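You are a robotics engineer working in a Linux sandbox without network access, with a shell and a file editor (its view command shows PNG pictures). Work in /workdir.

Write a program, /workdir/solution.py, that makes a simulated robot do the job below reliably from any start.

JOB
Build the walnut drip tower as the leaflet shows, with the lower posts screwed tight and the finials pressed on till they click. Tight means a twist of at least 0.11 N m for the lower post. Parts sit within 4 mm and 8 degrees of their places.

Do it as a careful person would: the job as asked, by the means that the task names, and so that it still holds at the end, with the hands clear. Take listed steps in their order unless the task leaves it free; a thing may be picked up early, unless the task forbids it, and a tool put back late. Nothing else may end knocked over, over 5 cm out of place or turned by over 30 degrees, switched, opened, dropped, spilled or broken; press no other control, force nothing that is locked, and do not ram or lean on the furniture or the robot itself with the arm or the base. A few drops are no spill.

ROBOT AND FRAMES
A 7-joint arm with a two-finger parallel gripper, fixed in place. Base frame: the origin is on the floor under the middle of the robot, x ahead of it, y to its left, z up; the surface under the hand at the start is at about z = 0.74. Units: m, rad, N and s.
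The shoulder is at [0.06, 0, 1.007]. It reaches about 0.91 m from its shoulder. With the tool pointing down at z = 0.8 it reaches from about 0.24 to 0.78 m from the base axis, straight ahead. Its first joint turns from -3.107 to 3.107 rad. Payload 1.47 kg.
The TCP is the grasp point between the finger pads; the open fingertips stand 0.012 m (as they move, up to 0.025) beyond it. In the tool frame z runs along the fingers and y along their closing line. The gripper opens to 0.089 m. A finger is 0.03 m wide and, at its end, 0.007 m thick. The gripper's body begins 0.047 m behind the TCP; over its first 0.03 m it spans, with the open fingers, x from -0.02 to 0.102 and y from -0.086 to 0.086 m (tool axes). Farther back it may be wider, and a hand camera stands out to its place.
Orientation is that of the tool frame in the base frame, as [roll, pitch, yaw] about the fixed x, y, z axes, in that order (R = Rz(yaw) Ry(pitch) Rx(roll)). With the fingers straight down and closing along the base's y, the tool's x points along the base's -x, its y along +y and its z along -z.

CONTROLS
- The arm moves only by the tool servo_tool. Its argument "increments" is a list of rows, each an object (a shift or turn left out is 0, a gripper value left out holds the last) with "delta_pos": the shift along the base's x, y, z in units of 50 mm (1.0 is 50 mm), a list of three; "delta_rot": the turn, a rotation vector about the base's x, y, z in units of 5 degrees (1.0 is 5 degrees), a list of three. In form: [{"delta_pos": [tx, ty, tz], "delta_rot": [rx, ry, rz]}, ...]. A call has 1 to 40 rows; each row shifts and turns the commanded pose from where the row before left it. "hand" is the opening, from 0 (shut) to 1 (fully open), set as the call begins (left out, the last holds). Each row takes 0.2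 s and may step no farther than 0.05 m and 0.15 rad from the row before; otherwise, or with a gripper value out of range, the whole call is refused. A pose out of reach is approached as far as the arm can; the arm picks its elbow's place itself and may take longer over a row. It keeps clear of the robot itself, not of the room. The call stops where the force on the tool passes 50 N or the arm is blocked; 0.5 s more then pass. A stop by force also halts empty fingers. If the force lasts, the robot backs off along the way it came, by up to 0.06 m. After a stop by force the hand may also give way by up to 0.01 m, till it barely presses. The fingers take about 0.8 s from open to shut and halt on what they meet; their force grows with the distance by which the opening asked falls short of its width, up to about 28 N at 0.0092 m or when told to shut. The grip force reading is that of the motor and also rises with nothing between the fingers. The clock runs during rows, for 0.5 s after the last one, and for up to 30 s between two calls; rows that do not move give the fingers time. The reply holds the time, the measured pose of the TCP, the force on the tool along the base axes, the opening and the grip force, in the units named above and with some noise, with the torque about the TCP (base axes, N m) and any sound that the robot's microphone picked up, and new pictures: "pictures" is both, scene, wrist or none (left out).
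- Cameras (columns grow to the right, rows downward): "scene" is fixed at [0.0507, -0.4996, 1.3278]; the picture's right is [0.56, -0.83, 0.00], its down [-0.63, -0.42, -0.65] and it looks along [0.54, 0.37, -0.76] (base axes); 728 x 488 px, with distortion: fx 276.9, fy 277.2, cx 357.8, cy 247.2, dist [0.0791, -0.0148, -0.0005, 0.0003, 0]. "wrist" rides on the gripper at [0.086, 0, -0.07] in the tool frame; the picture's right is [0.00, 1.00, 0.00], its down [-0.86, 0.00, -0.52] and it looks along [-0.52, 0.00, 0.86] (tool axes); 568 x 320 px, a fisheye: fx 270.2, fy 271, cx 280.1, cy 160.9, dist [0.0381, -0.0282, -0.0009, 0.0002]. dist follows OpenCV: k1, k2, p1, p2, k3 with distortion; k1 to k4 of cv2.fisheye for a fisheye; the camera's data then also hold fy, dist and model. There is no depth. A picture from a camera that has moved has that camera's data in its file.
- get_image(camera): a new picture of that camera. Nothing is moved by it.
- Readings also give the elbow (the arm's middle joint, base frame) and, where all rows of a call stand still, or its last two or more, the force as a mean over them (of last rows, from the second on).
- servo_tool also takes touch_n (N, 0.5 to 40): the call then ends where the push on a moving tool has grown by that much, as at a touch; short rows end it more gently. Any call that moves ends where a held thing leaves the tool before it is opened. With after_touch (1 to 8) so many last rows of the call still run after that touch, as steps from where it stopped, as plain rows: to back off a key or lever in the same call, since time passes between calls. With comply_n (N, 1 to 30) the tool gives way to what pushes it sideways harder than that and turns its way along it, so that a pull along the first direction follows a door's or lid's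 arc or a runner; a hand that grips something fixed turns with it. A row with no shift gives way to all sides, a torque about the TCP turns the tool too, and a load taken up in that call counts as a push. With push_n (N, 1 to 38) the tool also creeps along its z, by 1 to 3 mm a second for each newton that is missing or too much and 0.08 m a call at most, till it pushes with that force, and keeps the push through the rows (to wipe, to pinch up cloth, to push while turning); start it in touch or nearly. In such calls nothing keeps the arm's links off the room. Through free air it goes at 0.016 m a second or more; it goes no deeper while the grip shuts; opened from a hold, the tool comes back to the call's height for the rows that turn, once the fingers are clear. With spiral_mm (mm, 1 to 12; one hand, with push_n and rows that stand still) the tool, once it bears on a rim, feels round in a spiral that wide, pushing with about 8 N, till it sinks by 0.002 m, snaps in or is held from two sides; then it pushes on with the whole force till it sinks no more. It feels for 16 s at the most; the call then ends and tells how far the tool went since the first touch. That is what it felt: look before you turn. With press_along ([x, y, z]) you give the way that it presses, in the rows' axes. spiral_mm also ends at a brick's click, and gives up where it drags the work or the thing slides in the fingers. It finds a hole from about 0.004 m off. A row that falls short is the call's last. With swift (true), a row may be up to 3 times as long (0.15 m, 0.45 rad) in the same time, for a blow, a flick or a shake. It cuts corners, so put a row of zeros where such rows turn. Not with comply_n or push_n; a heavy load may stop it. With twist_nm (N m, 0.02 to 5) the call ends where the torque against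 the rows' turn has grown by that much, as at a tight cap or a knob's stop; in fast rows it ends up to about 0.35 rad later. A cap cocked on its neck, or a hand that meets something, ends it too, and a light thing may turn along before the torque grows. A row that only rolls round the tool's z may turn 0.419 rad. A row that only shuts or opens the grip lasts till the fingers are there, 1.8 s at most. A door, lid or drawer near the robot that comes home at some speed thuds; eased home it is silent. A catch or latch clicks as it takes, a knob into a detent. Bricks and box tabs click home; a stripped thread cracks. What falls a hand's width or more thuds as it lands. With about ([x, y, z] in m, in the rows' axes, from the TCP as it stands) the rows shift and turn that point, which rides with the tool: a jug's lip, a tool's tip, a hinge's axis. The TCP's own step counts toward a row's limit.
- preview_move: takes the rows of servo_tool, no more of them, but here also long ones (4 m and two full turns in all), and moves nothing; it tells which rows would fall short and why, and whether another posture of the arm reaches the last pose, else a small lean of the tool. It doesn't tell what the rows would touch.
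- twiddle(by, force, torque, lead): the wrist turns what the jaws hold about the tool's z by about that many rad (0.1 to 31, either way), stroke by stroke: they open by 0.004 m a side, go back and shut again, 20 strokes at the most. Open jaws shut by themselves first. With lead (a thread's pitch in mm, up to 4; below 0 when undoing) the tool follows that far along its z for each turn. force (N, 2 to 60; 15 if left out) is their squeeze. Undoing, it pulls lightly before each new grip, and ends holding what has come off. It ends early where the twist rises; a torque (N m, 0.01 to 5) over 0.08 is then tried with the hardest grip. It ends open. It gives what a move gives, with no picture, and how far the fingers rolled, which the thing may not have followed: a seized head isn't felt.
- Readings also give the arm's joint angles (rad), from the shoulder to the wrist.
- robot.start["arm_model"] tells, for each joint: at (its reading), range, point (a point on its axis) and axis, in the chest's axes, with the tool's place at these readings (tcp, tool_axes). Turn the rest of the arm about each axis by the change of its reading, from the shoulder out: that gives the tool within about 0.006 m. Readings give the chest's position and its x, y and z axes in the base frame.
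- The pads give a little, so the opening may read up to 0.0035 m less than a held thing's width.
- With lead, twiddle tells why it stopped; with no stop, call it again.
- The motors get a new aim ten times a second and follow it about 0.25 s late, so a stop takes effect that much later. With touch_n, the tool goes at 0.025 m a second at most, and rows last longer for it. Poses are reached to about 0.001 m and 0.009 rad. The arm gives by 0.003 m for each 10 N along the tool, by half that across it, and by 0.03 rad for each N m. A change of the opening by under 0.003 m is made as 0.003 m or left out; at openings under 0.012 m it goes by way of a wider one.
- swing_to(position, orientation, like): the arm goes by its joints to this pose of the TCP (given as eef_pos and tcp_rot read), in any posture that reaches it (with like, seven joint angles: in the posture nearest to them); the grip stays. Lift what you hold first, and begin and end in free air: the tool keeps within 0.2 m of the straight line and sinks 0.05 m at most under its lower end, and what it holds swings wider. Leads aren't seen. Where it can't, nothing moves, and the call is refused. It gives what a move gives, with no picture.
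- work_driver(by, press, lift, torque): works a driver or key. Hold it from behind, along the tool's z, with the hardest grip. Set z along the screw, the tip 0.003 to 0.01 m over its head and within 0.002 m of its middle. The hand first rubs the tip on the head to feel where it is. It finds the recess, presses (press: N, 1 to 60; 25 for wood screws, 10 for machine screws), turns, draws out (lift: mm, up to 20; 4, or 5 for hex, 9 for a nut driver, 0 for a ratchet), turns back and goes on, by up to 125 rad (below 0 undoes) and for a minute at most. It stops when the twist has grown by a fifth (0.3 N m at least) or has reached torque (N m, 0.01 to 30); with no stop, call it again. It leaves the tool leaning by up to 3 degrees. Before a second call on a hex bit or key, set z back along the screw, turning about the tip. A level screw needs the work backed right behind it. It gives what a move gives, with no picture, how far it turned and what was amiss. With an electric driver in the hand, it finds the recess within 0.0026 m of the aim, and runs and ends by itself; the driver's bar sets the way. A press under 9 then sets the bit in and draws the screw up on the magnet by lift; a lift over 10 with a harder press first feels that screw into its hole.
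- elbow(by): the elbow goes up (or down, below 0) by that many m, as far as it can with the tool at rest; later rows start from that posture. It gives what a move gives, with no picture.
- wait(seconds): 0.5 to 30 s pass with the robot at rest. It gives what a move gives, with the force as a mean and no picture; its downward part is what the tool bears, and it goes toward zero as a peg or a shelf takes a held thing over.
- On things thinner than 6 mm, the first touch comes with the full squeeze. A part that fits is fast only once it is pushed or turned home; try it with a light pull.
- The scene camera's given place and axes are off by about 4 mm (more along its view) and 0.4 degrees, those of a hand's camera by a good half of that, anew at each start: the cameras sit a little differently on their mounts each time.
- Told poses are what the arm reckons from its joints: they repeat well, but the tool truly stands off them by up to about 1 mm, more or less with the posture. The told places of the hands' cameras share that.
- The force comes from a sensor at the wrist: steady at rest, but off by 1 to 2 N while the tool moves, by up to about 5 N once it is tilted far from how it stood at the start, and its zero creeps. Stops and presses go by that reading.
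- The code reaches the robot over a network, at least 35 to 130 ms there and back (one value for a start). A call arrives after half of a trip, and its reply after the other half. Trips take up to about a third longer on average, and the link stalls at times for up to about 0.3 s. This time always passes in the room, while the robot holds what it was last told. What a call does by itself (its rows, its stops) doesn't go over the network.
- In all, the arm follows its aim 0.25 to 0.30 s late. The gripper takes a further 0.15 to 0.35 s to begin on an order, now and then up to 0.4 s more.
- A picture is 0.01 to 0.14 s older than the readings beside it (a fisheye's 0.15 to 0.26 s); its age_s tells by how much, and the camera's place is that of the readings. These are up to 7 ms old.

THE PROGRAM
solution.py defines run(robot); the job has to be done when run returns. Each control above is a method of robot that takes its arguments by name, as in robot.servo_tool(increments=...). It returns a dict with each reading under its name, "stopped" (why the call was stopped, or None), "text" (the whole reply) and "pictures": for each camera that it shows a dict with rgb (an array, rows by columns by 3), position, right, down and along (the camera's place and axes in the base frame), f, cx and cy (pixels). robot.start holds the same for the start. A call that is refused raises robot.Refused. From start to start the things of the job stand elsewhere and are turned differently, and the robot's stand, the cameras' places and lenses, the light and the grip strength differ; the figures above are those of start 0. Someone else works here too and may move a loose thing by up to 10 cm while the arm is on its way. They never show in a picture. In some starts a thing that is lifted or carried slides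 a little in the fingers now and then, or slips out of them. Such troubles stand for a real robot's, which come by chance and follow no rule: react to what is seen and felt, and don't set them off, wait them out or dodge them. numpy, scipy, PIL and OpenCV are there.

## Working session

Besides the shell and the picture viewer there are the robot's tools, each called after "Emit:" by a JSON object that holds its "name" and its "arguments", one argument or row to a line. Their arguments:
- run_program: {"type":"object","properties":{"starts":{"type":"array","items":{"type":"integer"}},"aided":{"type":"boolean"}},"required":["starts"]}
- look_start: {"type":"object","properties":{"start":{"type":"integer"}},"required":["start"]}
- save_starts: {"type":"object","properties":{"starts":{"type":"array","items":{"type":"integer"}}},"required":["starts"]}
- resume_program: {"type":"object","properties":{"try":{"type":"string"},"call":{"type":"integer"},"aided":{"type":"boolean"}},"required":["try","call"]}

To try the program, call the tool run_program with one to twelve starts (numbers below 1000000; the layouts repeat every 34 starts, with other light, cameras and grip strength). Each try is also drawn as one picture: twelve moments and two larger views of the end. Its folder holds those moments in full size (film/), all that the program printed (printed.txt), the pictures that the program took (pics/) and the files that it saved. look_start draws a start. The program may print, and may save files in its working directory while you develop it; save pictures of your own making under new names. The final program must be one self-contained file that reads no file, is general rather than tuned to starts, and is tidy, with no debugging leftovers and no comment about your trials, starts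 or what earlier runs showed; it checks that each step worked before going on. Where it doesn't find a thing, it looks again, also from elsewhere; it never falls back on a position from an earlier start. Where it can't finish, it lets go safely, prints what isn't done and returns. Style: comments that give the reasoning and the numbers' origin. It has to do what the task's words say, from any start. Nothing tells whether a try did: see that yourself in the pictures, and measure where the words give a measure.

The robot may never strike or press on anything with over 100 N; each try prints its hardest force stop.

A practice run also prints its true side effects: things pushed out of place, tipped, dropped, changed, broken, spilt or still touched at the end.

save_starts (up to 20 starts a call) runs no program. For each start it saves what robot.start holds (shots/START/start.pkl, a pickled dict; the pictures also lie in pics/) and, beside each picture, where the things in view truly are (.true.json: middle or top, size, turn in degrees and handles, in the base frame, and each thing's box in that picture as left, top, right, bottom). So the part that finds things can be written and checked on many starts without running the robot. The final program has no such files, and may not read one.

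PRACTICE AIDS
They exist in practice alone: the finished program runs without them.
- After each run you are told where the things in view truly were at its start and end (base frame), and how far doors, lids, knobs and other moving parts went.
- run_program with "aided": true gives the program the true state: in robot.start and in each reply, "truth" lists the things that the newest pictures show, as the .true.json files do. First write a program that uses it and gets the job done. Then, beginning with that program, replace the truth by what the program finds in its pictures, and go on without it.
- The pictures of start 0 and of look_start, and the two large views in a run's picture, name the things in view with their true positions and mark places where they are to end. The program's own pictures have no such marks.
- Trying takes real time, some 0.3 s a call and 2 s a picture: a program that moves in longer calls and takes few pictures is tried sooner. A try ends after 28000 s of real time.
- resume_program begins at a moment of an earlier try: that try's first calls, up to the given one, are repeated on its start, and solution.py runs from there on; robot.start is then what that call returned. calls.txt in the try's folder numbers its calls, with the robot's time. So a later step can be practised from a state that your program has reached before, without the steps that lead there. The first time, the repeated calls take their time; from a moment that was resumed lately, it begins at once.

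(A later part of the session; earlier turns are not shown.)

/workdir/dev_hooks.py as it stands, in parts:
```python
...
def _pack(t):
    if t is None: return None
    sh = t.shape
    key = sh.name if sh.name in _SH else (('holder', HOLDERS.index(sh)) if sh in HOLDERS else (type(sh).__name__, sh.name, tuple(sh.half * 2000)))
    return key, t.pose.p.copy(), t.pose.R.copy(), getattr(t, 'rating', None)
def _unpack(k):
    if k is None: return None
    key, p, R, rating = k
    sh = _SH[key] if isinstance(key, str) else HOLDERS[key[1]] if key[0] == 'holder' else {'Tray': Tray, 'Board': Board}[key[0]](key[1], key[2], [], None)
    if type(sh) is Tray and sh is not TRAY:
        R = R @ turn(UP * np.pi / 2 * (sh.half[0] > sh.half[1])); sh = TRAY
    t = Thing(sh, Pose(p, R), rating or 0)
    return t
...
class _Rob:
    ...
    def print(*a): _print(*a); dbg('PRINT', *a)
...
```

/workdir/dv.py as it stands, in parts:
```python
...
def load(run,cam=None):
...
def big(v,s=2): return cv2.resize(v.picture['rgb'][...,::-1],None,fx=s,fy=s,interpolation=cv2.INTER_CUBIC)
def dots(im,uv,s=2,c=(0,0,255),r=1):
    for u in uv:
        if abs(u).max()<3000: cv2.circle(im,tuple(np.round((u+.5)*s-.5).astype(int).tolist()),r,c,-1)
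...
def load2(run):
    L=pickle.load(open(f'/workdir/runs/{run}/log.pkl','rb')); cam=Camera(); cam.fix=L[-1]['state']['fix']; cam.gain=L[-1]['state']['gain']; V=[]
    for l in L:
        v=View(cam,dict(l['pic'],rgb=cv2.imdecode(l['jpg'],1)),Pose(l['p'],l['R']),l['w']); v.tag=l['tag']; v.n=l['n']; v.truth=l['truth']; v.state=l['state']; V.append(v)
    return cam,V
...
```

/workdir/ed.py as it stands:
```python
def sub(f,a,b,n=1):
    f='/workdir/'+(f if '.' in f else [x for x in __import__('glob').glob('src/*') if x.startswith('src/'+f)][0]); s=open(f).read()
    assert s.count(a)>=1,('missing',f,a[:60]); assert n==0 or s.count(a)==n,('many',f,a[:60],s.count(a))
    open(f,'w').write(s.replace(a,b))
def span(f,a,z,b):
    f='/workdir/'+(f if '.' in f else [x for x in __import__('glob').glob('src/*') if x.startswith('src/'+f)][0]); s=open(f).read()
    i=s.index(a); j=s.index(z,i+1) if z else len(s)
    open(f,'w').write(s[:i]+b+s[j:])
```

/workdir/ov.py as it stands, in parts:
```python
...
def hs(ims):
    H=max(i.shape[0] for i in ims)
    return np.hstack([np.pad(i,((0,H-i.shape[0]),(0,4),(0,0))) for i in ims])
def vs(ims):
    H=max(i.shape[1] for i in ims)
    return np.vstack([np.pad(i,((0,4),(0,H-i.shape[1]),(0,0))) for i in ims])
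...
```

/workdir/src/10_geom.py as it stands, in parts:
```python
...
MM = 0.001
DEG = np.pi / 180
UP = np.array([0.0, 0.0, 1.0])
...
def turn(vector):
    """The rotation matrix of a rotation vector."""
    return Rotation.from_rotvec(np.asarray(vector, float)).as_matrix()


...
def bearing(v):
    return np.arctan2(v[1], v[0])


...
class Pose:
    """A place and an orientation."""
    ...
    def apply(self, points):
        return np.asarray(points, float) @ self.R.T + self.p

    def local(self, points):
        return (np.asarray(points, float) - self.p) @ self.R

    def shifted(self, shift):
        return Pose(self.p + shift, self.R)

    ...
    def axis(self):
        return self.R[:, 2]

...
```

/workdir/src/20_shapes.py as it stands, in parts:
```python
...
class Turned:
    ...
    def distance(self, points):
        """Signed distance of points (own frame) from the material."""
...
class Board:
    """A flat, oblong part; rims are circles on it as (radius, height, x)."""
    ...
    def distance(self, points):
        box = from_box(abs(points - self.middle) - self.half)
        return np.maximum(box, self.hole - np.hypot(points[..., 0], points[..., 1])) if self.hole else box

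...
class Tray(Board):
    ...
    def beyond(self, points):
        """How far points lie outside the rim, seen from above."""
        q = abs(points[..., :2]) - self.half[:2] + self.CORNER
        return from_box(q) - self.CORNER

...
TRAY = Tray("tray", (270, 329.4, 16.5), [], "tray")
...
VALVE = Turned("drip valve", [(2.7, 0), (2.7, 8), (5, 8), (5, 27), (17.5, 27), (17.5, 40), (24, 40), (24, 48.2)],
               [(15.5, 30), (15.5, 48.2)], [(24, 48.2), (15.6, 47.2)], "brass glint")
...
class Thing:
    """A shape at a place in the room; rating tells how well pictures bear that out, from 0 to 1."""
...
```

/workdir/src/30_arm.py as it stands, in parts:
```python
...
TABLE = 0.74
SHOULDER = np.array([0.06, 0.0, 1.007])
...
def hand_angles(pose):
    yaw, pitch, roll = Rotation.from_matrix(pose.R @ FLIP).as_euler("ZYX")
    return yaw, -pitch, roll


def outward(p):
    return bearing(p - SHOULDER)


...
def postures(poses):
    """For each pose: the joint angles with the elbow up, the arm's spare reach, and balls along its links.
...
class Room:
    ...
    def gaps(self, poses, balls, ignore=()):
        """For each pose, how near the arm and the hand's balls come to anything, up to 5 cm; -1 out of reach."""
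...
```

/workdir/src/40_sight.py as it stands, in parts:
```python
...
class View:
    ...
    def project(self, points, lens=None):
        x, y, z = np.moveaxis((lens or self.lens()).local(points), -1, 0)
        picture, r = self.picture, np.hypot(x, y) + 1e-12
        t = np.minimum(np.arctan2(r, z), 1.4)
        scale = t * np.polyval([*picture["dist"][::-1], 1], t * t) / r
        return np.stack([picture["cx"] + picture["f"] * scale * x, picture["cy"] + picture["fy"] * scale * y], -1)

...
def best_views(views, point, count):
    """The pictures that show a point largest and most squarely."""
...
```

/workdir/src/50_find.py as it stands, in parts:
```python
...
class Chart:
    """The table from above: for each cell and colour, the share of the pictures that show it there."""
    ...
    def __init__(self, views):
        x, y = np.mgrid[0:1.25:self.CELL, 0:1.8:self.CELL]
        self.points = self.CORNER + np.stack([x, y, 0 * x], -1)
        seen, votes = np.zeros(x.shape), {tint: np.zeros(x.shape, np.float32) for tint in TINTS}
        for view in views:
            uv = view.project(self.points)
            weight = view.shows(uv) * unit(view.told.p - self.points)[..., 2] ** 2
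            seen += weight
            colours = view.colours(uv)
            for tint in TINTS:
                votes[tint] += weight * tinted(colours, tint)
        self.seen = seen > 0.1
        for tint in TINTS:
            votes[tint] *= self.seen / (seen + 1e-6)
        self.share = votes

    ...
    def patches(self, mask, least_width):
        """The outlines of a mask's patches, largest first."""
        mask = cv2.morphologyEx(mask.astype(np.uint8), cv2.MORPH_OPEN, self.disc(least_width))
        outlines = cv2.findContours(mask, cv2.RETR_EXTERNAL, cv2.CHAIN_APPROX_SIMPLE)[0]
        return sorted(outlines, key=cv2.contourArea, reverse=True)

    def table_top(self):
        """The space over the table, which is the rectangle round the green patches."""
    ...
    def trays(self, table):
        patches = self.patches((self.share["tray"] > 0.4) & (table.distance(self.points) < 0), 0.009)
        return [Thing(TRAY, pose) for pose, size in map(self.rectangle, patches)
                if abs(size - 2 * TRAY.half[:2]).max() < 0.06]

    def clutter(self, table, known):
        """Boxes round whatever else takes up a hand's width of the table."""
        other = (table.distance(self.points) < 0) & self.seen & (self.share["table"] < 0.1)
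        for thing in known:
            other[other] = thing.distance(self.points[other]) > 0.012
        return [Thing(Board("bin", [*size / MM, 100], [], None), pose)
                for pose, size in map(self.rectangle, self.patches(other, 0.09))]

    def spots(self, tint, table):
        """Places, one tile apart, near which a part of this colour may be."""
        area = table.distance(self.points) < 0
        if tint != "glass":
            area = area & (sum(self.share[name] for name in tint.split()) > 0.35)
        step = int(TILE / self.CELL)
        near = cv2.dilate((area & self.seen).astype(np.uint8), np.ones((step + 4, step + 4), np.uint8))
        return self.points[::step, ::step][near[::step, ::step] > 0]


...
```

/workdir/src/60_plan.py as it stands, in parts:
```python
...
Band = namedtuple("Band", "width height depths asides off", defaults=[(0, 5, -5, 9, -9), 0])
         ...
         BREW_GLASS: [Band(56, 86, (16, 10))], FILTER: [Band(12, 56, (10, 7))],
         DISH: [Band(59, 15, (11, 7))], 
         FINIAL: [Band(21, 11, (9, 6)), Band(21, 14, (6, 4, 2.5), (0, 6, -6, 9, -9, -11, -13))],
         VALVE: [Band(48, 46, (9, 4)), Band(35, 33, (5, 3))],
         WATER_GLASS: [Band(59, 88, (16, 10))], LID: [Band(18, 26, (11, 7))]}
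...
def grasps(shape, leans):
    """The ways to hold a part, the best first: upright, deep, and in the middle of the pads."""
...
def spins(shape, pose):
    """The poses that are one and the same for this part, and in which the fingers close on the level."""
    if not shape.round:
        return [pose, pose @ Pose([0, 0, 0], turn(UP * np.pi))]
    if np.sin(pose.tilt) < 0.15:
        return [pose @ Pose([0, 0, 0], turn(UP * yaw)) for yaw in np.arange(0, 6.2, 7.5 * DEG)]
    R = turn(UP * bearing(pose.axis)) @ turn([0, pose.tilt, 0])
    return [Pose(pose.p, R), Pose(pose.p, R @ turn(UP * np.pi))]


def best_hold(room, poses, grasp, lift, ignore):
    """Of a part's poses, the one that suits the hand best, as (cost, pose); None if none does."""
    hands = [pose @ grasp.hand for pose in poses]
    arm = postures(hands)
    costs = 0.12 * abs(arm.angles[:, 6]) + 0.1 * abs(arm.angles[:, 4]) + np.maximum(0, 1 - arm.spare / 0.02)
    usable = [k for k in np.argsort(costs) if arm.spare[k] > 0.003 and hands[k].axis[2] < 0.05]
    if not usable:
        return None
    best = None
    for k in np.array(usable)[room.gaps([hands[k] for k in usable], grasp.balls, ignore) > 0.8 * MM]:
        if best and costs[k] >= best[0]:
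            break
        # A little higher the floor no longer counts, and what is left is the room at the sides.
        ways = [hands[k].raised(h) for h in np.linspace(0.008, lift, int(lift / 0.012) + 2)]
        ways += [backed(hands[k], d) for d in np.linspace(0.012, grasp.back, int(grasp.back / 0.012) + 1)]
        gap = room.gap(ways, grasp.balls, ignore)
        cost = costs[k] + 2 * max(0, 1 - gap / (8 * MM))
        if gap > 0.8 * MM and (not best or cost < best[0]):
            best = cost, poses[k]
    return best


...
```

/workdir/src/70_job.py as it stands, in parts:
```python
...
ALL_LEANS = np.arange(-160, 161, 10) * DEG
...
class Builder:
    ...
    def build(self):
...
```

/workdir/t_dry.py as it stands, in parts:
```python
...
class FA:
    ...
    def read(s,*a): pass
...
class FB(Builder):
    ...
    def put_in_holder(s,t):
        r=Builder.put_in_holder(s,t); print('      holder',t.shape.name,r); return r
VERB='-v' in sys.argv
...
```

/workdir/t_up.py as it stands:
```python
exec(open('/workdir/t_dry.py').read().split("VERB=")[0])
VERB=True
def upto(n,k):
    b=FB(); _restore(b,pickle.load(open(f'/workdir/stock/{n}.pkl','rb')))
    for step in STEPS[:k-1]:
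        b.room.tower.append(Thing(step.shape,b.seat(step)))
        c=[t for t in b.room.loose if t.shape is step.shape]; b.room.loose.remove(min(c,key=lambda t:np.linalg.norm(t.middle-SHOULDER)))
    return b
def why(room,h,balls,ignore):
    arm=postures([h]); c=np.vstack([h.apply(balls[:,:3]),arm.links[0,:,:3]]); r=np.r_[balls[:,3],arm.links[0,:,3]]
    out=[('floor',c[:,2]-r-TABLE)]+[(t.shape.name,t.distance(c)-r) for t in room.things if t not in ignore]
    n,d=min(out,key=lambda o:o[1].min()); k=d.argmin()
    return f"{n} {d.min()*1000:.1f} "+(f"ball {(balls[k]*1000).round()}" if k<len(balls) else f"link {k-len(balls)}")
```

View /workdir/v/a.png

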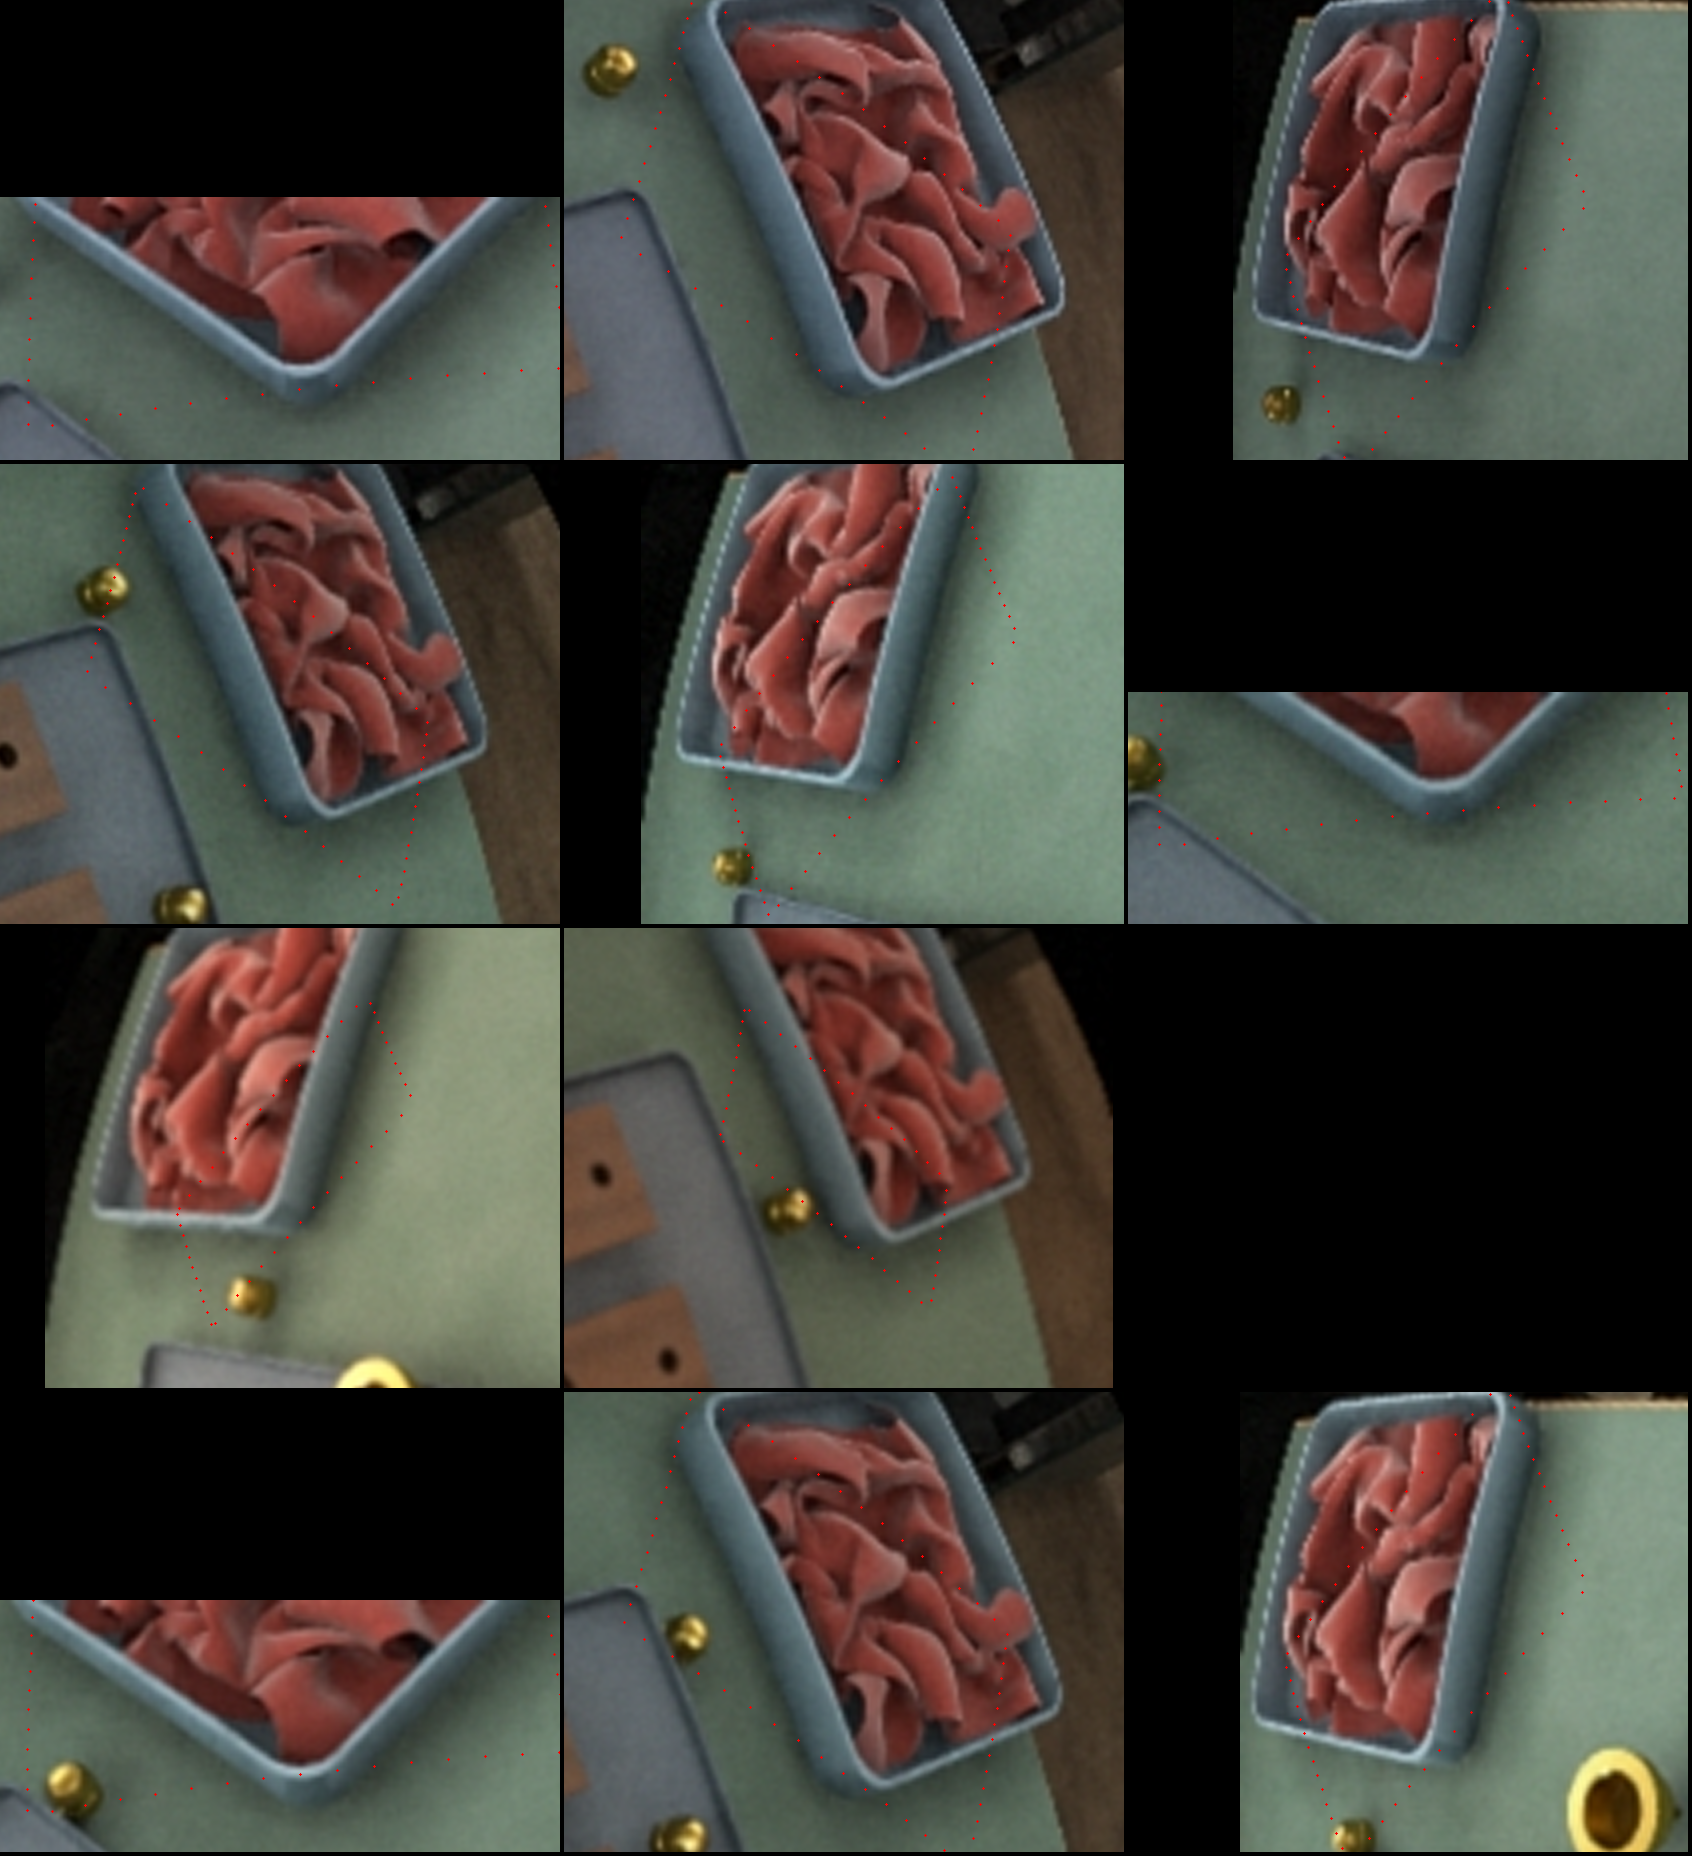

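```bash
cd /workdir; cat > /tmp/e.py <<'E'
from ed import *
sub('50','0:1.25:self.CELL, 0:1.8','0:1.4:self.CELL, 0:1.9')
span('50','    def clutter(','    def spots(','''    def clutter(self, table, known):
        """Boxes, square to the table, round whatever else takes up a hand's width of it."""
        other = (table.distance(self.points) < 0) & self.seen & (self.share["table"] < 0.1)
        for thing in known:
            other[other] = thing.distance(self.points[other]) > 0.012
        boxes = []
        for patch in self.patches(other, 0.07):
            corners = table.pose.local(self.points[patch[:, 0, 1], patch[:, 0, 0]])[:, :2]
            middle = table.pose.apply([*(corners.min(0) + corners.max(0)) / 2, 0])
            if np.ptp(corners, axis=0).min() > 0.095:
                boxes.append(Thing(Board("bin", [*np.ptp(corners, axis=0) / MM + 6, 100], [], None),
                                   Pose([*middle[:2], TABLE], table.pose.R)))
        return boxes

''')
E
python3 /tmp/e.py; cat > t_rebin.py <<'E'
"""recompute table and bins of stock files from the logged survey"""
exec(open('/workdir/ov.py').read())
rows=[]
for n in map(int,sys.argv[1:]):
    run=[r for r in sorted(glob.glob(f'/workdir/runs/01[67]_start{n}'))][-1].split('/')[-1]
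    cam,V=load2(run); S=[v for v in V if 'survey' in v.tag]
    s=pickle.load(open(f'stock/{n}.pkl','rb')); cam.fix=np.zeros(6); cam.gain=s['gain']
    ch=Chart(S); table=ch.table_top(); trays=ch.trays(table); bins=ch.clutter(table,trays+[_unpack(s['tower'][0])])
    far = table.pose.R[:, 0] * np.sign(table.pose.R[:, 0] @ table.pose.p)
    bench = Thing(Board("bench", (400, 3000, 650), [], None), table.pose.shifted(far * (table.shape.half[0] + 0.21)))
    s['fixtures']=[k for k in s['fixtures'] if not (isinstance(k[0],tuple) and k[0][1] in ('bin','bench'))]+[_pack(t) for t in bins+[bench]]; s['table']=_pack(table)
    pickle.dump(s,open(f'stock/{n}.pkl','wb')); cam.fix=s['fix']
    print(n,(table.shape.half*2000).round(),[(t.pose.p.round(3),(t.shape.half*2000).round(),round(t.pose.yaw/DEG)) for t in bins])
    if n in (1,26,28):
      ims=[]
      for bn in bins:
        for v in best_views(S,bn.pose.p,2):
            im=big(v,3); dots(im,v.project(bn.pose.apply(bn.shape.skin*[1,1,0])),3,(0,0,255),1)
            uv=v.project(np.array([bn.pose.p]))[0]*3; x,y=int(uv[0]),int(uv[1]); im=np.pad(im,((230,230),(230,230),(0,0)))[max(y,0):max(y,0)+460,x:x+460]; ims.append(im)
      rows.append(hs(ims))
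cv2.imwrite('/workdir/v/a.png',vs(rows))
E
python3 t_rebin.py 0 1 2 3 4 5 6 7 8 9 10 11 12 13 14 15 16 18 24 26 28 32
```

```text
0 [ 509. 1315.  400.] [(array([0.6 , 0.39, 0.74]), array([273., 210., 100.]), 0), (array([ 0.57, -0.73,  0.74]), array([201., 177., 100.]), 0)]
1 [ 512. 1315.  400.] [(array([0.18, 0.81, 0.74]), array([273., 218., 100.]), 45), (array([ 0.96, -0.  ,  0.74]), array([212., 180., 100.]), 45)]
2 [ 513. 1317.  400.] [(array([0.65, 0.54, 0.74]), array([267., 219., 100.]), 0), (array([ 0.62, -0.58,  0.74]), array([201., 174., 100.]), 0)]
3 [ 513. 1313.  400.] [(array([0.26, 0.73, 0.74]), array([274., 219., 100.]), 45), (array([ 1.03, -0.08,  0.74]), array([212., 181., 100.]), 45)]
4 [ 513. 1320.  400.] [(array([0.65, 0.4 , 0.74]), array([270., 217., 100.]), 0), (array([ 0.6 , -0.73,  0.74]), array([162., 174., 100.]), 0)]
5 [ 512. 1312.  400.] [(array([0.6 , 0.5 , 0.74]), array([274., 218., 100.]), 0), (array([ 0.57, -0.62,  0.74]), array([199., 175., 100.]), 0)]
6 [ 507. 1298.  400.] [(array([0.22, 0.77, 0.74]), array([275., 216., 100.]), 45), (array([ 0.99, -0.04,  0.74]), array([212., 171., 100.]), 45)]
7 [ 513. 1323.  400.] [(array([0.65, 0.44, 0.74]), array([270., 216., 100.]), 0), (array([ 0.62, -0.68,  0.74]), array([198., 177., 100.]), 0)]
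8 [ 510. 1317.  400.] [(array([0.6 , 0.39, 0.74]), array([270., 216., 100.]), 0), (array([ 0.57, -0.73,  0.74]), array([198., 171., 100.]), 0)]
9 [ 510. 1311.  400.] [(array([0.6 , 0.34, 0.74]), array([273., 219., 100.]), 0), (array([ 0.56, -0.77,  0.74]), array([181., 175., 100.]), 0)]
10 [ 510. 1317.  400.] [(array([0.65, 0.39, 0.74]), array([270., 219., 100.]), 0), (array([ 0.6 , -0.73,  0.74]), array([156., 174., 100.]), 0)]
11 [ 509. 1310.  400.] [(array([0.19, 0.81, 0.74]), array([276., 212., 100.]), 45), (array([ 0.96, -0.01,  0.74]), array([208., 176., 100.]), 45)]
12 [ 507. 1302.  400.] [(array([0.65, 0.44, 0.74]), array([267., 217., 100.]), 0), (array([ 0.61, -0.67,  0.74]), array([201., 165., 100.]), 0)]
13 [ 511. 1319.  400.] [(array([0.26, 0.81, 0.74]), array([275., 222., 100.]), 45), (array([ 1.02, -0.01,  0.74]), array([186., 178., 100.]), 45)]
14 [ 509. 1311.  400.] [(array([0.22, 0.77, 0.74]), array([271., 224., 100.]), 45), (array([ 0.99, -0.04,  0.74]), array([208., 174., 100.]), 45)]
15 [ 509. 1302.  400.] [(array([0.22, 0.77, 0.74]), array([269., 214., 100.]), 45), (array([ 0.99, -0.04,  0.74]), array([212., 174., 100.]), 45)]
16 [ 510. 1302.  400.] [(array([0.65, 0.29, 0.74]), array([267., 219., 100.]), 0), (array([ 0.57, -0.82,  0.74]), array([105., 162., 100.]), 0)]
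18 [ 507. 1311.  400.] [(array([0.25, 0.73, 0.74]), array([271., 220., 100.]), 45), (array([ 1.02, -0.07,  0.74]), array([205., 176., 100.]), 45)]
24 [ 510. 1308.  400.] [(array([0.65, 0.44, 0.74]), array([267., 219., 100.]), 0), (array([ 0.61, -0.68,  0.74]), array([198., 168., 100.]), 0)]
26 [ 509. 1311.  400.] [(array([0.25, 0.73, 0.74]), array([274., 218., 100.]), 45), (array([ 1.03, -0.07,  0.74]), array([214., 176., 100.]), 45)]
28 [ 511. 1322.  400.] [(array([0.18, 0.81, 0.74]), array([273., 220., 100.]), 45), (array([ 0.96, -0.01,  0.74]), array([214., 178., 100.]), 45)]
32 [ 513. 1320.  400.] [(array([0.65, 0.34, 0.74]), array([267., 222., 100.]), 0), (array([ 0.58, -0.78,  0.74]), array([132., 171., 100.]), 0)]
```

View /workdir/v/a.png

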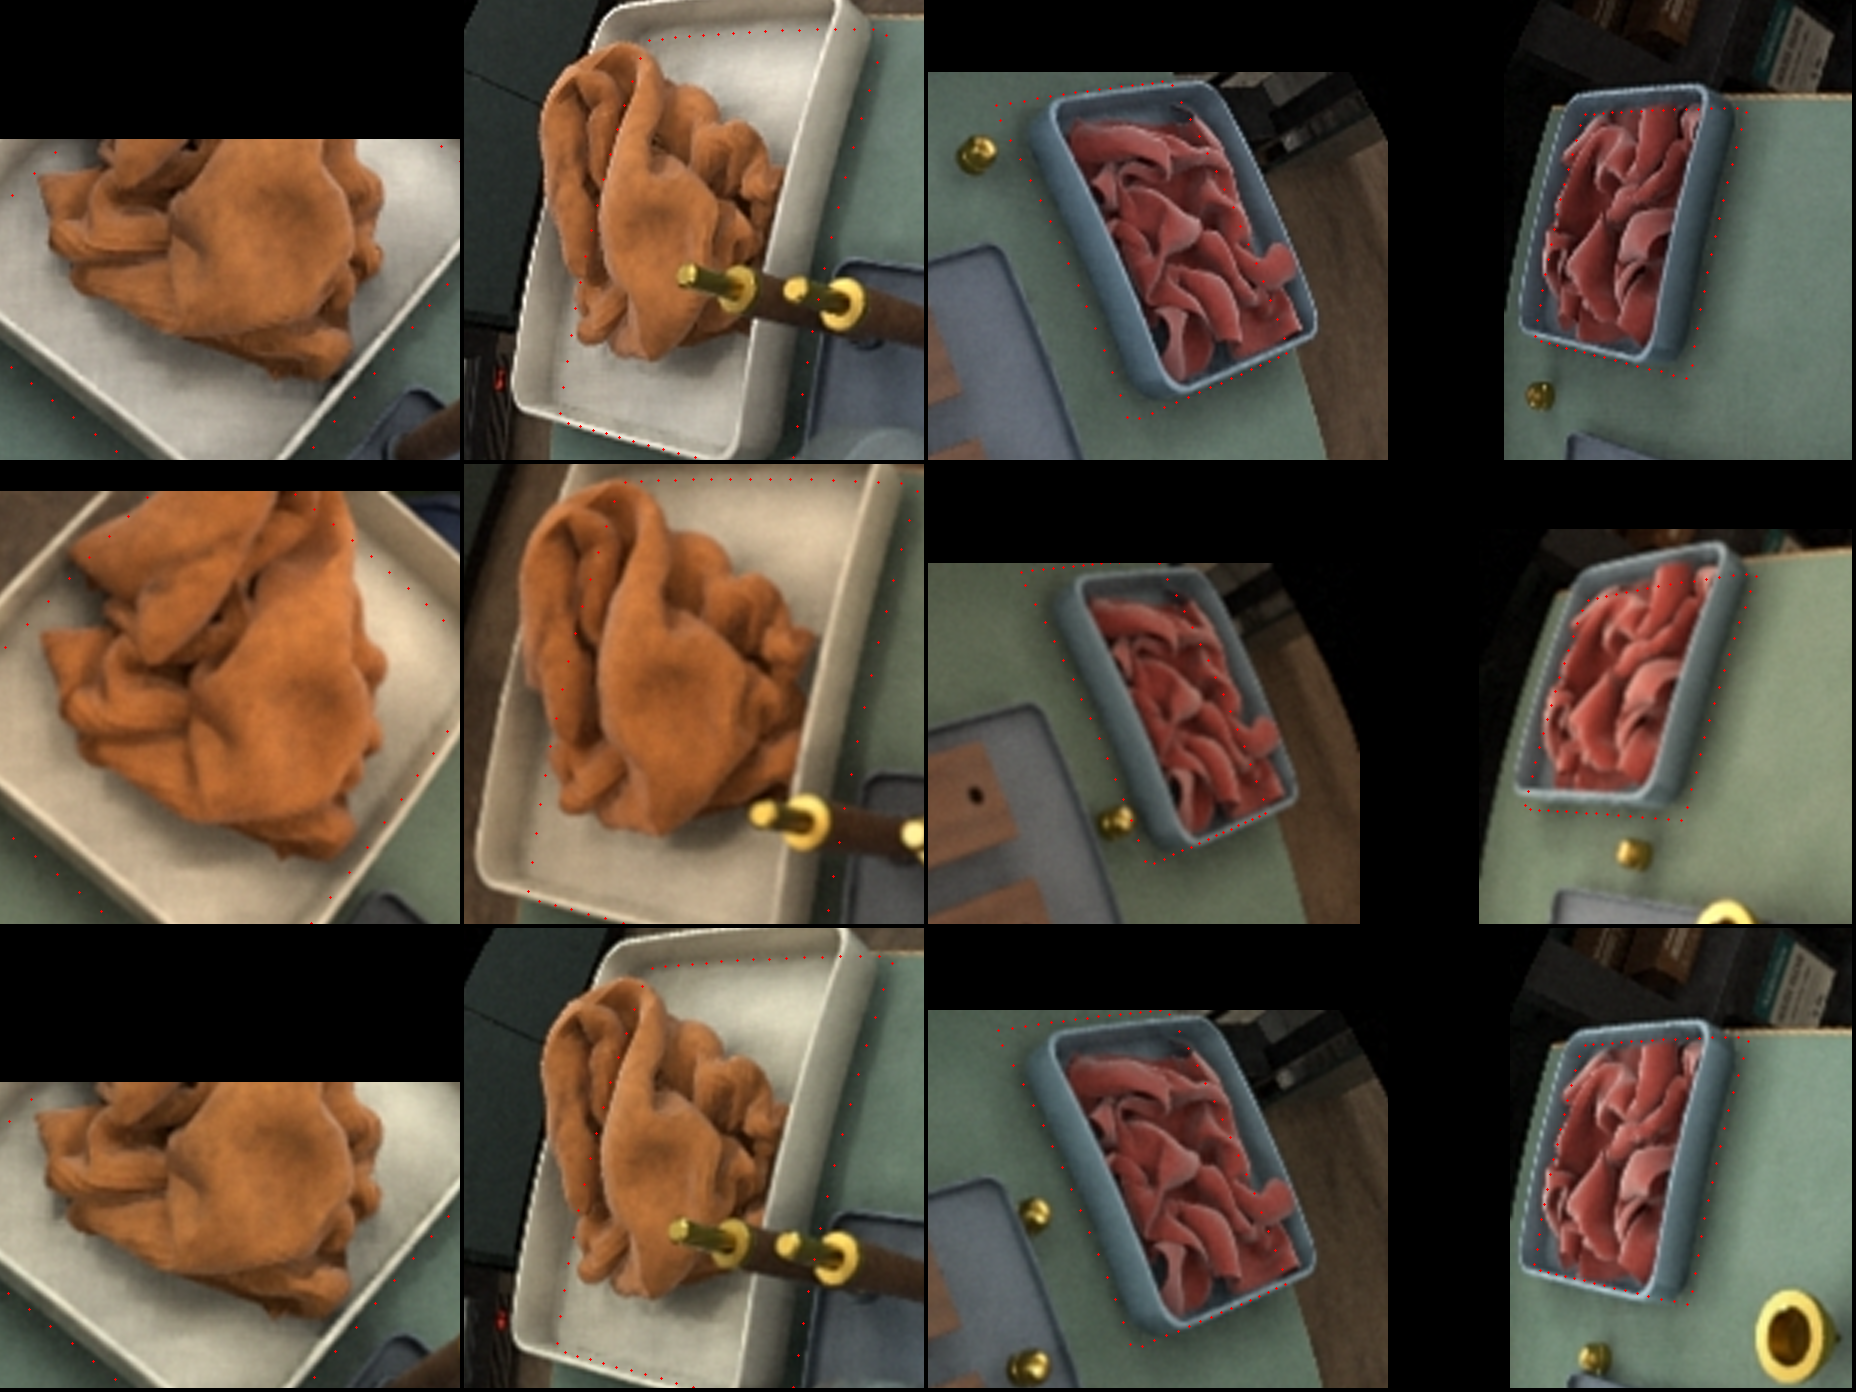

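```bash
cd /workdir; sed -i 's| / MM + 6, 100\]| / MM, 100]|' src/50_find.py; python3 t_rebin.py 0 1 2 3 4 5 6 7 8 9 10 11 12 13 14 15 16 18 24 26 28 32 >/dev/null; sed -i "s/r=Builder.put_in_holder(s,t); print('      holder',t.shape.name,r); return r/r=Builder.put_in_holder(s,t); r and print('      holder',t.shape.name); return r/" t_dry.py; (timeout 2500 python3 t_dry.py 1 15 16 2 4 5 6 7 8 > /tmp/o1 2>&1 &) ; (timeout 2500 python3 t_dry.py 26 28 32 9 10 11 12 13 14 > /tmp/o2 2>&1 &); sleep 520; cat /tmp/o1 /tmp/o2 | cut -c1-170
```

```text
Still running in the background as job /tmp/bash_jobs.1000/78595f9ab4b3 (pid 2911).
```

```bash
sleep 120; cat /tmp/o1 /tmp/o2 | cut -c1-170
```

```text
== start 1 base r 0.497
   13 finial pick [-8. 44.  0.] cost 3.36 4.4 r 0.853 spare [5.] gap 1.6 pinch [-2.1 -0.  24.6]
   done 115 s rows 1368
== start 15 base r 0.53
   13 finial pick [ 7. 39.  0.] cost 3.07 4.01 r 0.853 spare [3.] gap 3.8 pinch [-7.8  0.  23.3]
Step 16: the drip valve can't be reached.
   FAILED  File "/workdir/src/70_job.py", line 616, in build
    self.hunt(thing.shape, thing.middle)
    ~~~~~~~~~^^^^^^^^^^^^^^^^^^^^^^^^^^^
  File "/workdir/t_dry.py", line 41, in hunt
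    else: raise ValueError('hunt '+shape.name)
          ^^^^^^^^^^^^^^^^^^^^^^^^^^^^^^^^^^^^
ValueError: hunt drip valve

== start 16 base r 0.507
   13 finial pick [ 8. 50. -0.] cost 3.84 5.47 r 0.808 spare [7.] gap 5.6 pinch [-13.3   0.   20.9]
   14 finial pick [-75.  24.   0.] cost 1.96 2.4 r 0.8 spare [14.] gap 1.0 pinch [-1.2 -0.  21.7]
   done 130 s rows 1358
== start 2 base r 0.478
   done 89 s rows 1305
== start 4 base r 0.497
== start 26 base r 0.568
   13 finial pick [-38.  44.   0.] cost 3.01 4.38 r 0.829 spare [10.] gap 4.1 pinch [-8.1 -0.  21.1]
   14 finial pick [30. 25.  0.] cost 1.96 2.94 r 0.812 spare [3.] gap 1.9 pinch [-1.2  0.  21.7]
   done 117 s rows 1330
== start 28 base r 0.514
   13 finial pick [-38.  38.   0.] cost 3.69 4.97 r 0.797 spare [19.] gap 4.1 pinch [-14.8  -0.   21.3]
   done 115 s rows 1292
== start 32 base r 0.491
   13 finial pick [-75.  32.   0.] cost 2.53 2.81 r 0.81 spare [23.] gap 4.2 pinch [-7.6  0.  21.5]
   14 finial pick [-37.  25.  -0.] cost 1.43 2.21 r 0.806 spare [13.] gap 1.1 pinch [-5. -0. 19.]
   done 84 s rows 1281
== start 9 base r 0.471
   13 finial pick [ 8. 32. -1.] cost 2.28 2.74 r 0.78 spare [21.] gap 2.1 pinch [-1.6  0.  21.5]
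   done 94 s rows 1325
== start 10 base r 0.441
   13 finial pick [-38.  24.   0.] cost 1.96 2.42 r 0.806 spare [12.] gap 3.8 pinch [-1.2 -0.  21.7]
   done 71 s rows 1262
== start 11 base r 0.543
   1 drip valve pick [68. 61. -0.] cost 6.66 7.14 r 0.683 spare [24.] gap 10.0 pinch [-1.3  0.  16.9]
      set down
Step 1: the drip valve was laid down to be taken anew.
   13 finial pick [15. 24.  0.] cost 1.43 1.86 r 0.795 spare [24.] gap 2.2 pinch [-5. -0. 19.]
   16 drip valve pick [150.  60.   0.] cost 1.27 2.35 r 0.532 spare [226.] gap 9.4 pinch [ 2.5 -0.  39.5]
      holder drip valve
   done 115 s rows 1481
== start 12 base r 0.49
```

```bash
cd /workdir; cat > /tmp/t.py <<'E'
exec(open('/workdir/t_up.py').read())
b=upto(15,16); th=[t for t in b.room.loose if t.shape is VALVE][0]
print(th.pose.p*1000,th.middle*1000,th.pose.axis,np.hypot(*(th.middle-SHOULDER)[:2]),outward(th.middle)/DEG,bearing(th.pose.axis)/DEG,[round(float(TRAY.beyond(t.pose.local(th.middle)))*1000) for t in b.trays],[t.pose.p*1000 for t in b.holders])
seen={}
for g in grasps(VALVE,ALL_LEANS):
    key=round(np.arctan2(-g.hand.axis[0],-g.hand.axis[2])/DEG),round(g.width*1000)
    picks=[p@g.hand for p in spins(VALVE,th.pose)]
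    sp=postures(picks).spare
    if sp.max()>.003:
        gp=np.where(sp>.003,b.room.gaps(picks,g.balls,[th]),-5); j=gp.argmax()
        if gp[j]>seen.get(key,(-9,))[0]: seen[key]=(gp[j],sp[j].round(4),(np.array(hand_angles(picks[j]))/DEG).round(),why(b.room,picks[j],g.balls,[th]),round(g.cost,2), best_hold(b.room,spins(VALVE,th.pose),g,.055,[th]) is not None)
for key in sorted(seen): print('   ',key,*seen[key][1:])
E
python3 /tmp/t.py; tail -n +19 /tmp/o1; tail -n +24 /tmp/o2
```

```text
[761.75 -47.6  748.6 ] [752.52 -28.62 760.25] [-0.38  0.79  0.48] 0.6931073871242412 -2.3668726228046846 115.9425482970496 [553, -32] [array([338.73, 447.26, 746.92]), array([701.59, -40.85, 746.56]), array([157.79, 389.7 , 747.44])]
    (-70, 48) 0.0198 [116.   9.   0.] holder -1.8 ball [-15. -31.  23.   0.] 3.1 False
    (-60, 48) 0.0422 [116.  -1.   0.] holder -1.2 ball [-15. -31.  23.   0.] 3.0 False
    (-50, 48) 0.0611 [116. -11.   0.] holder -1.8 ball [  0. -31.  23.   0.] 2.3 False
    (-40, 48) 0.0777 [116. -21.   0.] holder -1.2 ball [-11. -31.  23.   0.] 2.76 False
    (-30, 48) 0.0823 [116. -31.   0.] holder -1.2 ball [-11. -31.  23.   0.] 1.97 False
    (-20, 48) 0.0869 [116. -41.   0.] holder -1.8 ball [-15. -31.  23.   0.] 1.1 False
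    (-10, 48) 0.0783 [-64.  71.   0.] shelf -13.7 link 11 0.96 False
    (0, 48) 0.084 [-64.  61.   0.] holder -1.8 ball [-4. 31. 23.  0.] 0.3 False
    (10, 48) 0.087 [-64.  51.   0.] holder -1.8 ball [-15.  37.  21.   0.] 0.7 False
    (20, 48) 0.0869 [-64.  41.   0.] holder -1.8 ball [15. 31. 23.  0.] 1.1 False
    (30, 48) 0.0823 [-64.  31.   0.] holder -1.2 ball [-8. 31. 23.  0.] 1.97 False
    (40, 48) 0.0777 [-64.  21.   0.] holder -1.2 ball [ 8. 31. 23.  0.] 2.76 False
    (50, 48) 0.0611 [-64.  11.   0.] holder -1.8 ball [ 0. 31. 23.  0.] 2.3 False
    (60, 48) 0.0422 [-64.   1.   0.] holder -1.2 ball [ 0. 31. 23.  0.] 3.0 False
    (70, 48) 0.0198 [-64.  -9.   0.] holder -1.8 ball [15. 31. 23.  0.] 3.1 False
== start 2 base r 0.478
   done 89 s rows 1305
== start 4 base r 0.497
   13 finial pick [-53.  38.   0.] cost 2.82 3.01 r 0.833 spare [19.] gap 3.4 pinch [-1.8  0.  23.3]
   14 finial pick [-83.  24.   0.] cost 1.82 3.03 r 0.789 spare [14.] gap 2.0 pinch [-9. -0. 19.]
   done 105 s rows 1281
== start 5 base r 0.381
      holder drip valve
   done 115 s rows 1481
== start 12 base r 0.49
   done 69 s rows 1253
== start 13 base r 0.612
```

```bash
cd /workdir; cat > /tmp/e.py <<'E'
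from ed import *
sub('60','Band(35, 33, (5, 3))]','Band(35, 33, (5, 3)), Band(10, 15, (5, 3), (5, -5, 9, -9))]')
sub('60','''    """The poses that are one and the same for this part, and in which the fingers close on the level."""''','''    """The poses that are one and the same for this part, and in which the fingers close about on the level."""''')
sub('60','''    return [Pose(pose.p, R), Pose(pose.p, R @ turn(UP * np.pi))]''','''    return [Pose(pose.p, R @ turn(UP * (side + roll) * DEG)) for side in (0, 180) for roll in (0, -22, 22)]''')
sub('60','''    costs = 0.12 * abs(arm.angles[:, 6]) + 0.1 * abs(arm.angles[:, 4]) + np.maximum(0, 1 - arm.spare / 0.02)
''','''    costs = (0.12 * abs(arm.angles[:, 6]) + 0.1 * abs(arm.angles[:, 4]) + np.maximum(0, 1 - arm.spare / 0.02)
             + [4 * abs(hand.R[2, 1]) for hand in hands])
''')
sub('60','Band(59, 15, (11, 7))], \n','Band(59, 15, (11, 7))],\n')
E
python3 /tmp/e.py; python3 /tmp/t.py | grep True; cat > /tmp/t2.py <<'E'
exec(open('/workdir/t_up.py').read())
b=upto(15,16); t0=time.time(); b.build(); print(time.time()-t0)
E
python3 /tmp/t2.py;  tail -n +25 /tmp/o1; tail -n +28 /tmp/o2
```

```text
Step 16: the drip valve can't be reached.
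== start 5 base r 0.381
== start 13 base r 0.612Traceback (most recent call last):
  File "/tmp/t2.py", line 2, in <module>
    b=upto(15,16); t0=time.time(); b.build(); print(time.time()-t0)
                                   ~~~~~~~^^
  File "/workdir/src/70_job.py", line 616, in build
    self.hunt(thing.shape, thing.middle)
    ~~~~~~~~~^^^^^^^^^^^^^^^^^^^^^^^^^^^
  File "<string>", line 41, in hunt
ValueError: hunt drip valve
```

```bash
cd /workdir; python3 /tmp/t.py; ps aux | grep t_dry | head -3; which py-spy
```

```text
[761.75 -47.6  748.6 ] [752.52 -28.62 760.25] [-0.38  0.79  0.48] 0.6931073871242412 -2.3668726228046846 115.9425482970496 [553, -32] [array([338.73, 447.26, 746.92]), array([701.59, -40.85, 746.56]), array([157.79, 389.7 , 747.44])]
    (-110, 48) 0.0032 [127.  47. -29.] holder -9.2 ball [  0. -43. -36.  20.] 5.56 False
    (-100, 10) 0.0048 [121.  38. -25.] tray -9.7 ball [-15. -15.  25.   0.] 6.77 False
    (-100, 35) 0.0132 [121.  38. -25.] holder -9.2 ball [ 10. -27. -15.   9.] 5.56 False
    (-100, 48) 0.031 [121.  38. -25.] holder -4.0 ball [  0. -46. -37.  20.] 4.86 False
    (-90, 10) 0.0329 [116.  29. -22.] tray -7.3 ball [-15. -15.  25.   0.] 6.37 False
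    (-90, 35) 0.0409 [116.  29. -22.] holder -9.3 ball [  0. -37. -34.  20.] 5.76 False
    (-90, 48) 0.0556 [116.  29. -22.] holder -6.2 ball [ 10. -36.  -4.   6.] 4.07 False
    (-80, 10) 0.0573 [112.  20. -20.] tray -5.9 ball [-15. -15.  25.   0.] 6.36 False
    (-80, 48) 0.0733 [112.  20. -20.] holder -5.2 ball [-10. -33. -16.   9.] 4.06 False
    (-70, 10) 0.0812 [108.  10. -19.] holder -5.2 ball [  0. -24. -33.  20.] 5.96 False
    (-70, 48) 0.0198 [116.   9.   0.] holder -1.8 ball [-15. -31.  23.   0.] 3.1 False
    (-60, 48) 0.0422 [116.  -1.   0.] holder -1.2 ball [-15. -31.  23.   0.] 3.0 False
    (-50, 48) 0.0611 [116. -11.   0.] holder -1.8 ball [  0. -31.  23.   0.] 2.3 False
    (-40, 48) 0.0777 [116. -21.   0.] holder -1.2 ball [-11. -31.  23.   0.] 2.76 False
    (-30, 48) 0.0823 [116. -31.   0.] holder -1.2 ball [-11. -31.  23.   0.] 1.97 False
    (-20, 48) 0.0563 [142. -37.  24.] holder -1.2 ball [  8. -31.  23.   0.] 1.27 False
    (-10, 48) 0.0702 [148. -46.  28.] ribs -9.2 ball [ 93.   0. -81.  29.] 1.26 False
    (0, 48) 0.084 [-104.   54.   34.] holder -1.2 ball [ 8. 31. 23.  0.] 0.6 False
    (10, 48) 0.0708 [-32.  46. -28.] holder -1.8 ball [-8. 31. 23.  0.] 0.57 False
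    (20, 48) 0.0563 [-38.  37. -24.] holder -1.2 ball [-8. 31. 23.  0.] 1.27 False
    (30, 48) 0.0823 [-64.  31.   0.] holder -1.2 ball [-8. 31. 23.  0.] 1.97 False
    (40, 48) 0.0777 [-64.  21.   0.] holder -1.2 ball [ 8. 31. 23.  0.] 2.76 False
    (50, 48) 0.0611 [-64.  11.   0.] holder -1.8 ball [ 0. 31. 23.  0.] 2.3 False
    (60, 48) 0.0422 [-64.   1.   0.] holder -1.2 ball [ 0. 31. 23.  0.] 3.0 False
    (70, 10) 0.0812 [-72. -10.  19.] holder -5.2 ball [  0.  24. -33.  20.] 5.96 False
    (70, 48) 0.0198 [-64.  -9.   0.] holder -1.8 ball [15. 31. 23.  0.] 3.1 False
    (80, 10) 0.0573 [-68. -20.  20.] tray -5.9 ball [15. 15. 25.  0.] 6.36 False
    (80, 48) 0.0733 [-68. -20.  20.] holder -5.2 ball [ 10.  33. -16.   9.] 4.06 False
    (90, 10) 0.0329 [-64. -29.  22.] tray -7.3 ball [15. 15. 25.  0.] 6.37 False
    (90, 35) 0.0409 [-64. -29.  22.] holder -9.3 ball [  0.  37. -34.  20.] 5.76 False
    (90, 48) 0.0556 [-64. -29.  22.] holder -6.2 ball [-10.  36.  -4.   6.] 4.07 False
    (100, 10) 0.0048 [-59. -38.  25.] tray -9.7 ball [15. 15. 25.  0.] 6.77 False
    (100, 35) 0.0132 [-59. -38.  25.] holder -9.2 ball [-10.  27. -15.   9.] 5.56 False
    (100, 48) 0.031 [-59. -38.  25.] holder -4.0 ball [  0.  46. -37.  20.] 4.86 False
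    (110, 48) 0.0032 [-53. -47.  29.] holder -9.2 ball [  0.  43. -36.  20.] 5.56 False
agent     2920  0.0  0.0   7696  3280 ?        S    01:56   0:00 timeout 2500 python3 t_dry.py 1 15 16 2 4 5 6 7 8
agent     2922  0.0  0.0   7696  3216 ?        S    01:56   0:00 timeout 2500 python3 t_dry.py 26 28 32 9 10 11 12 13 14
```

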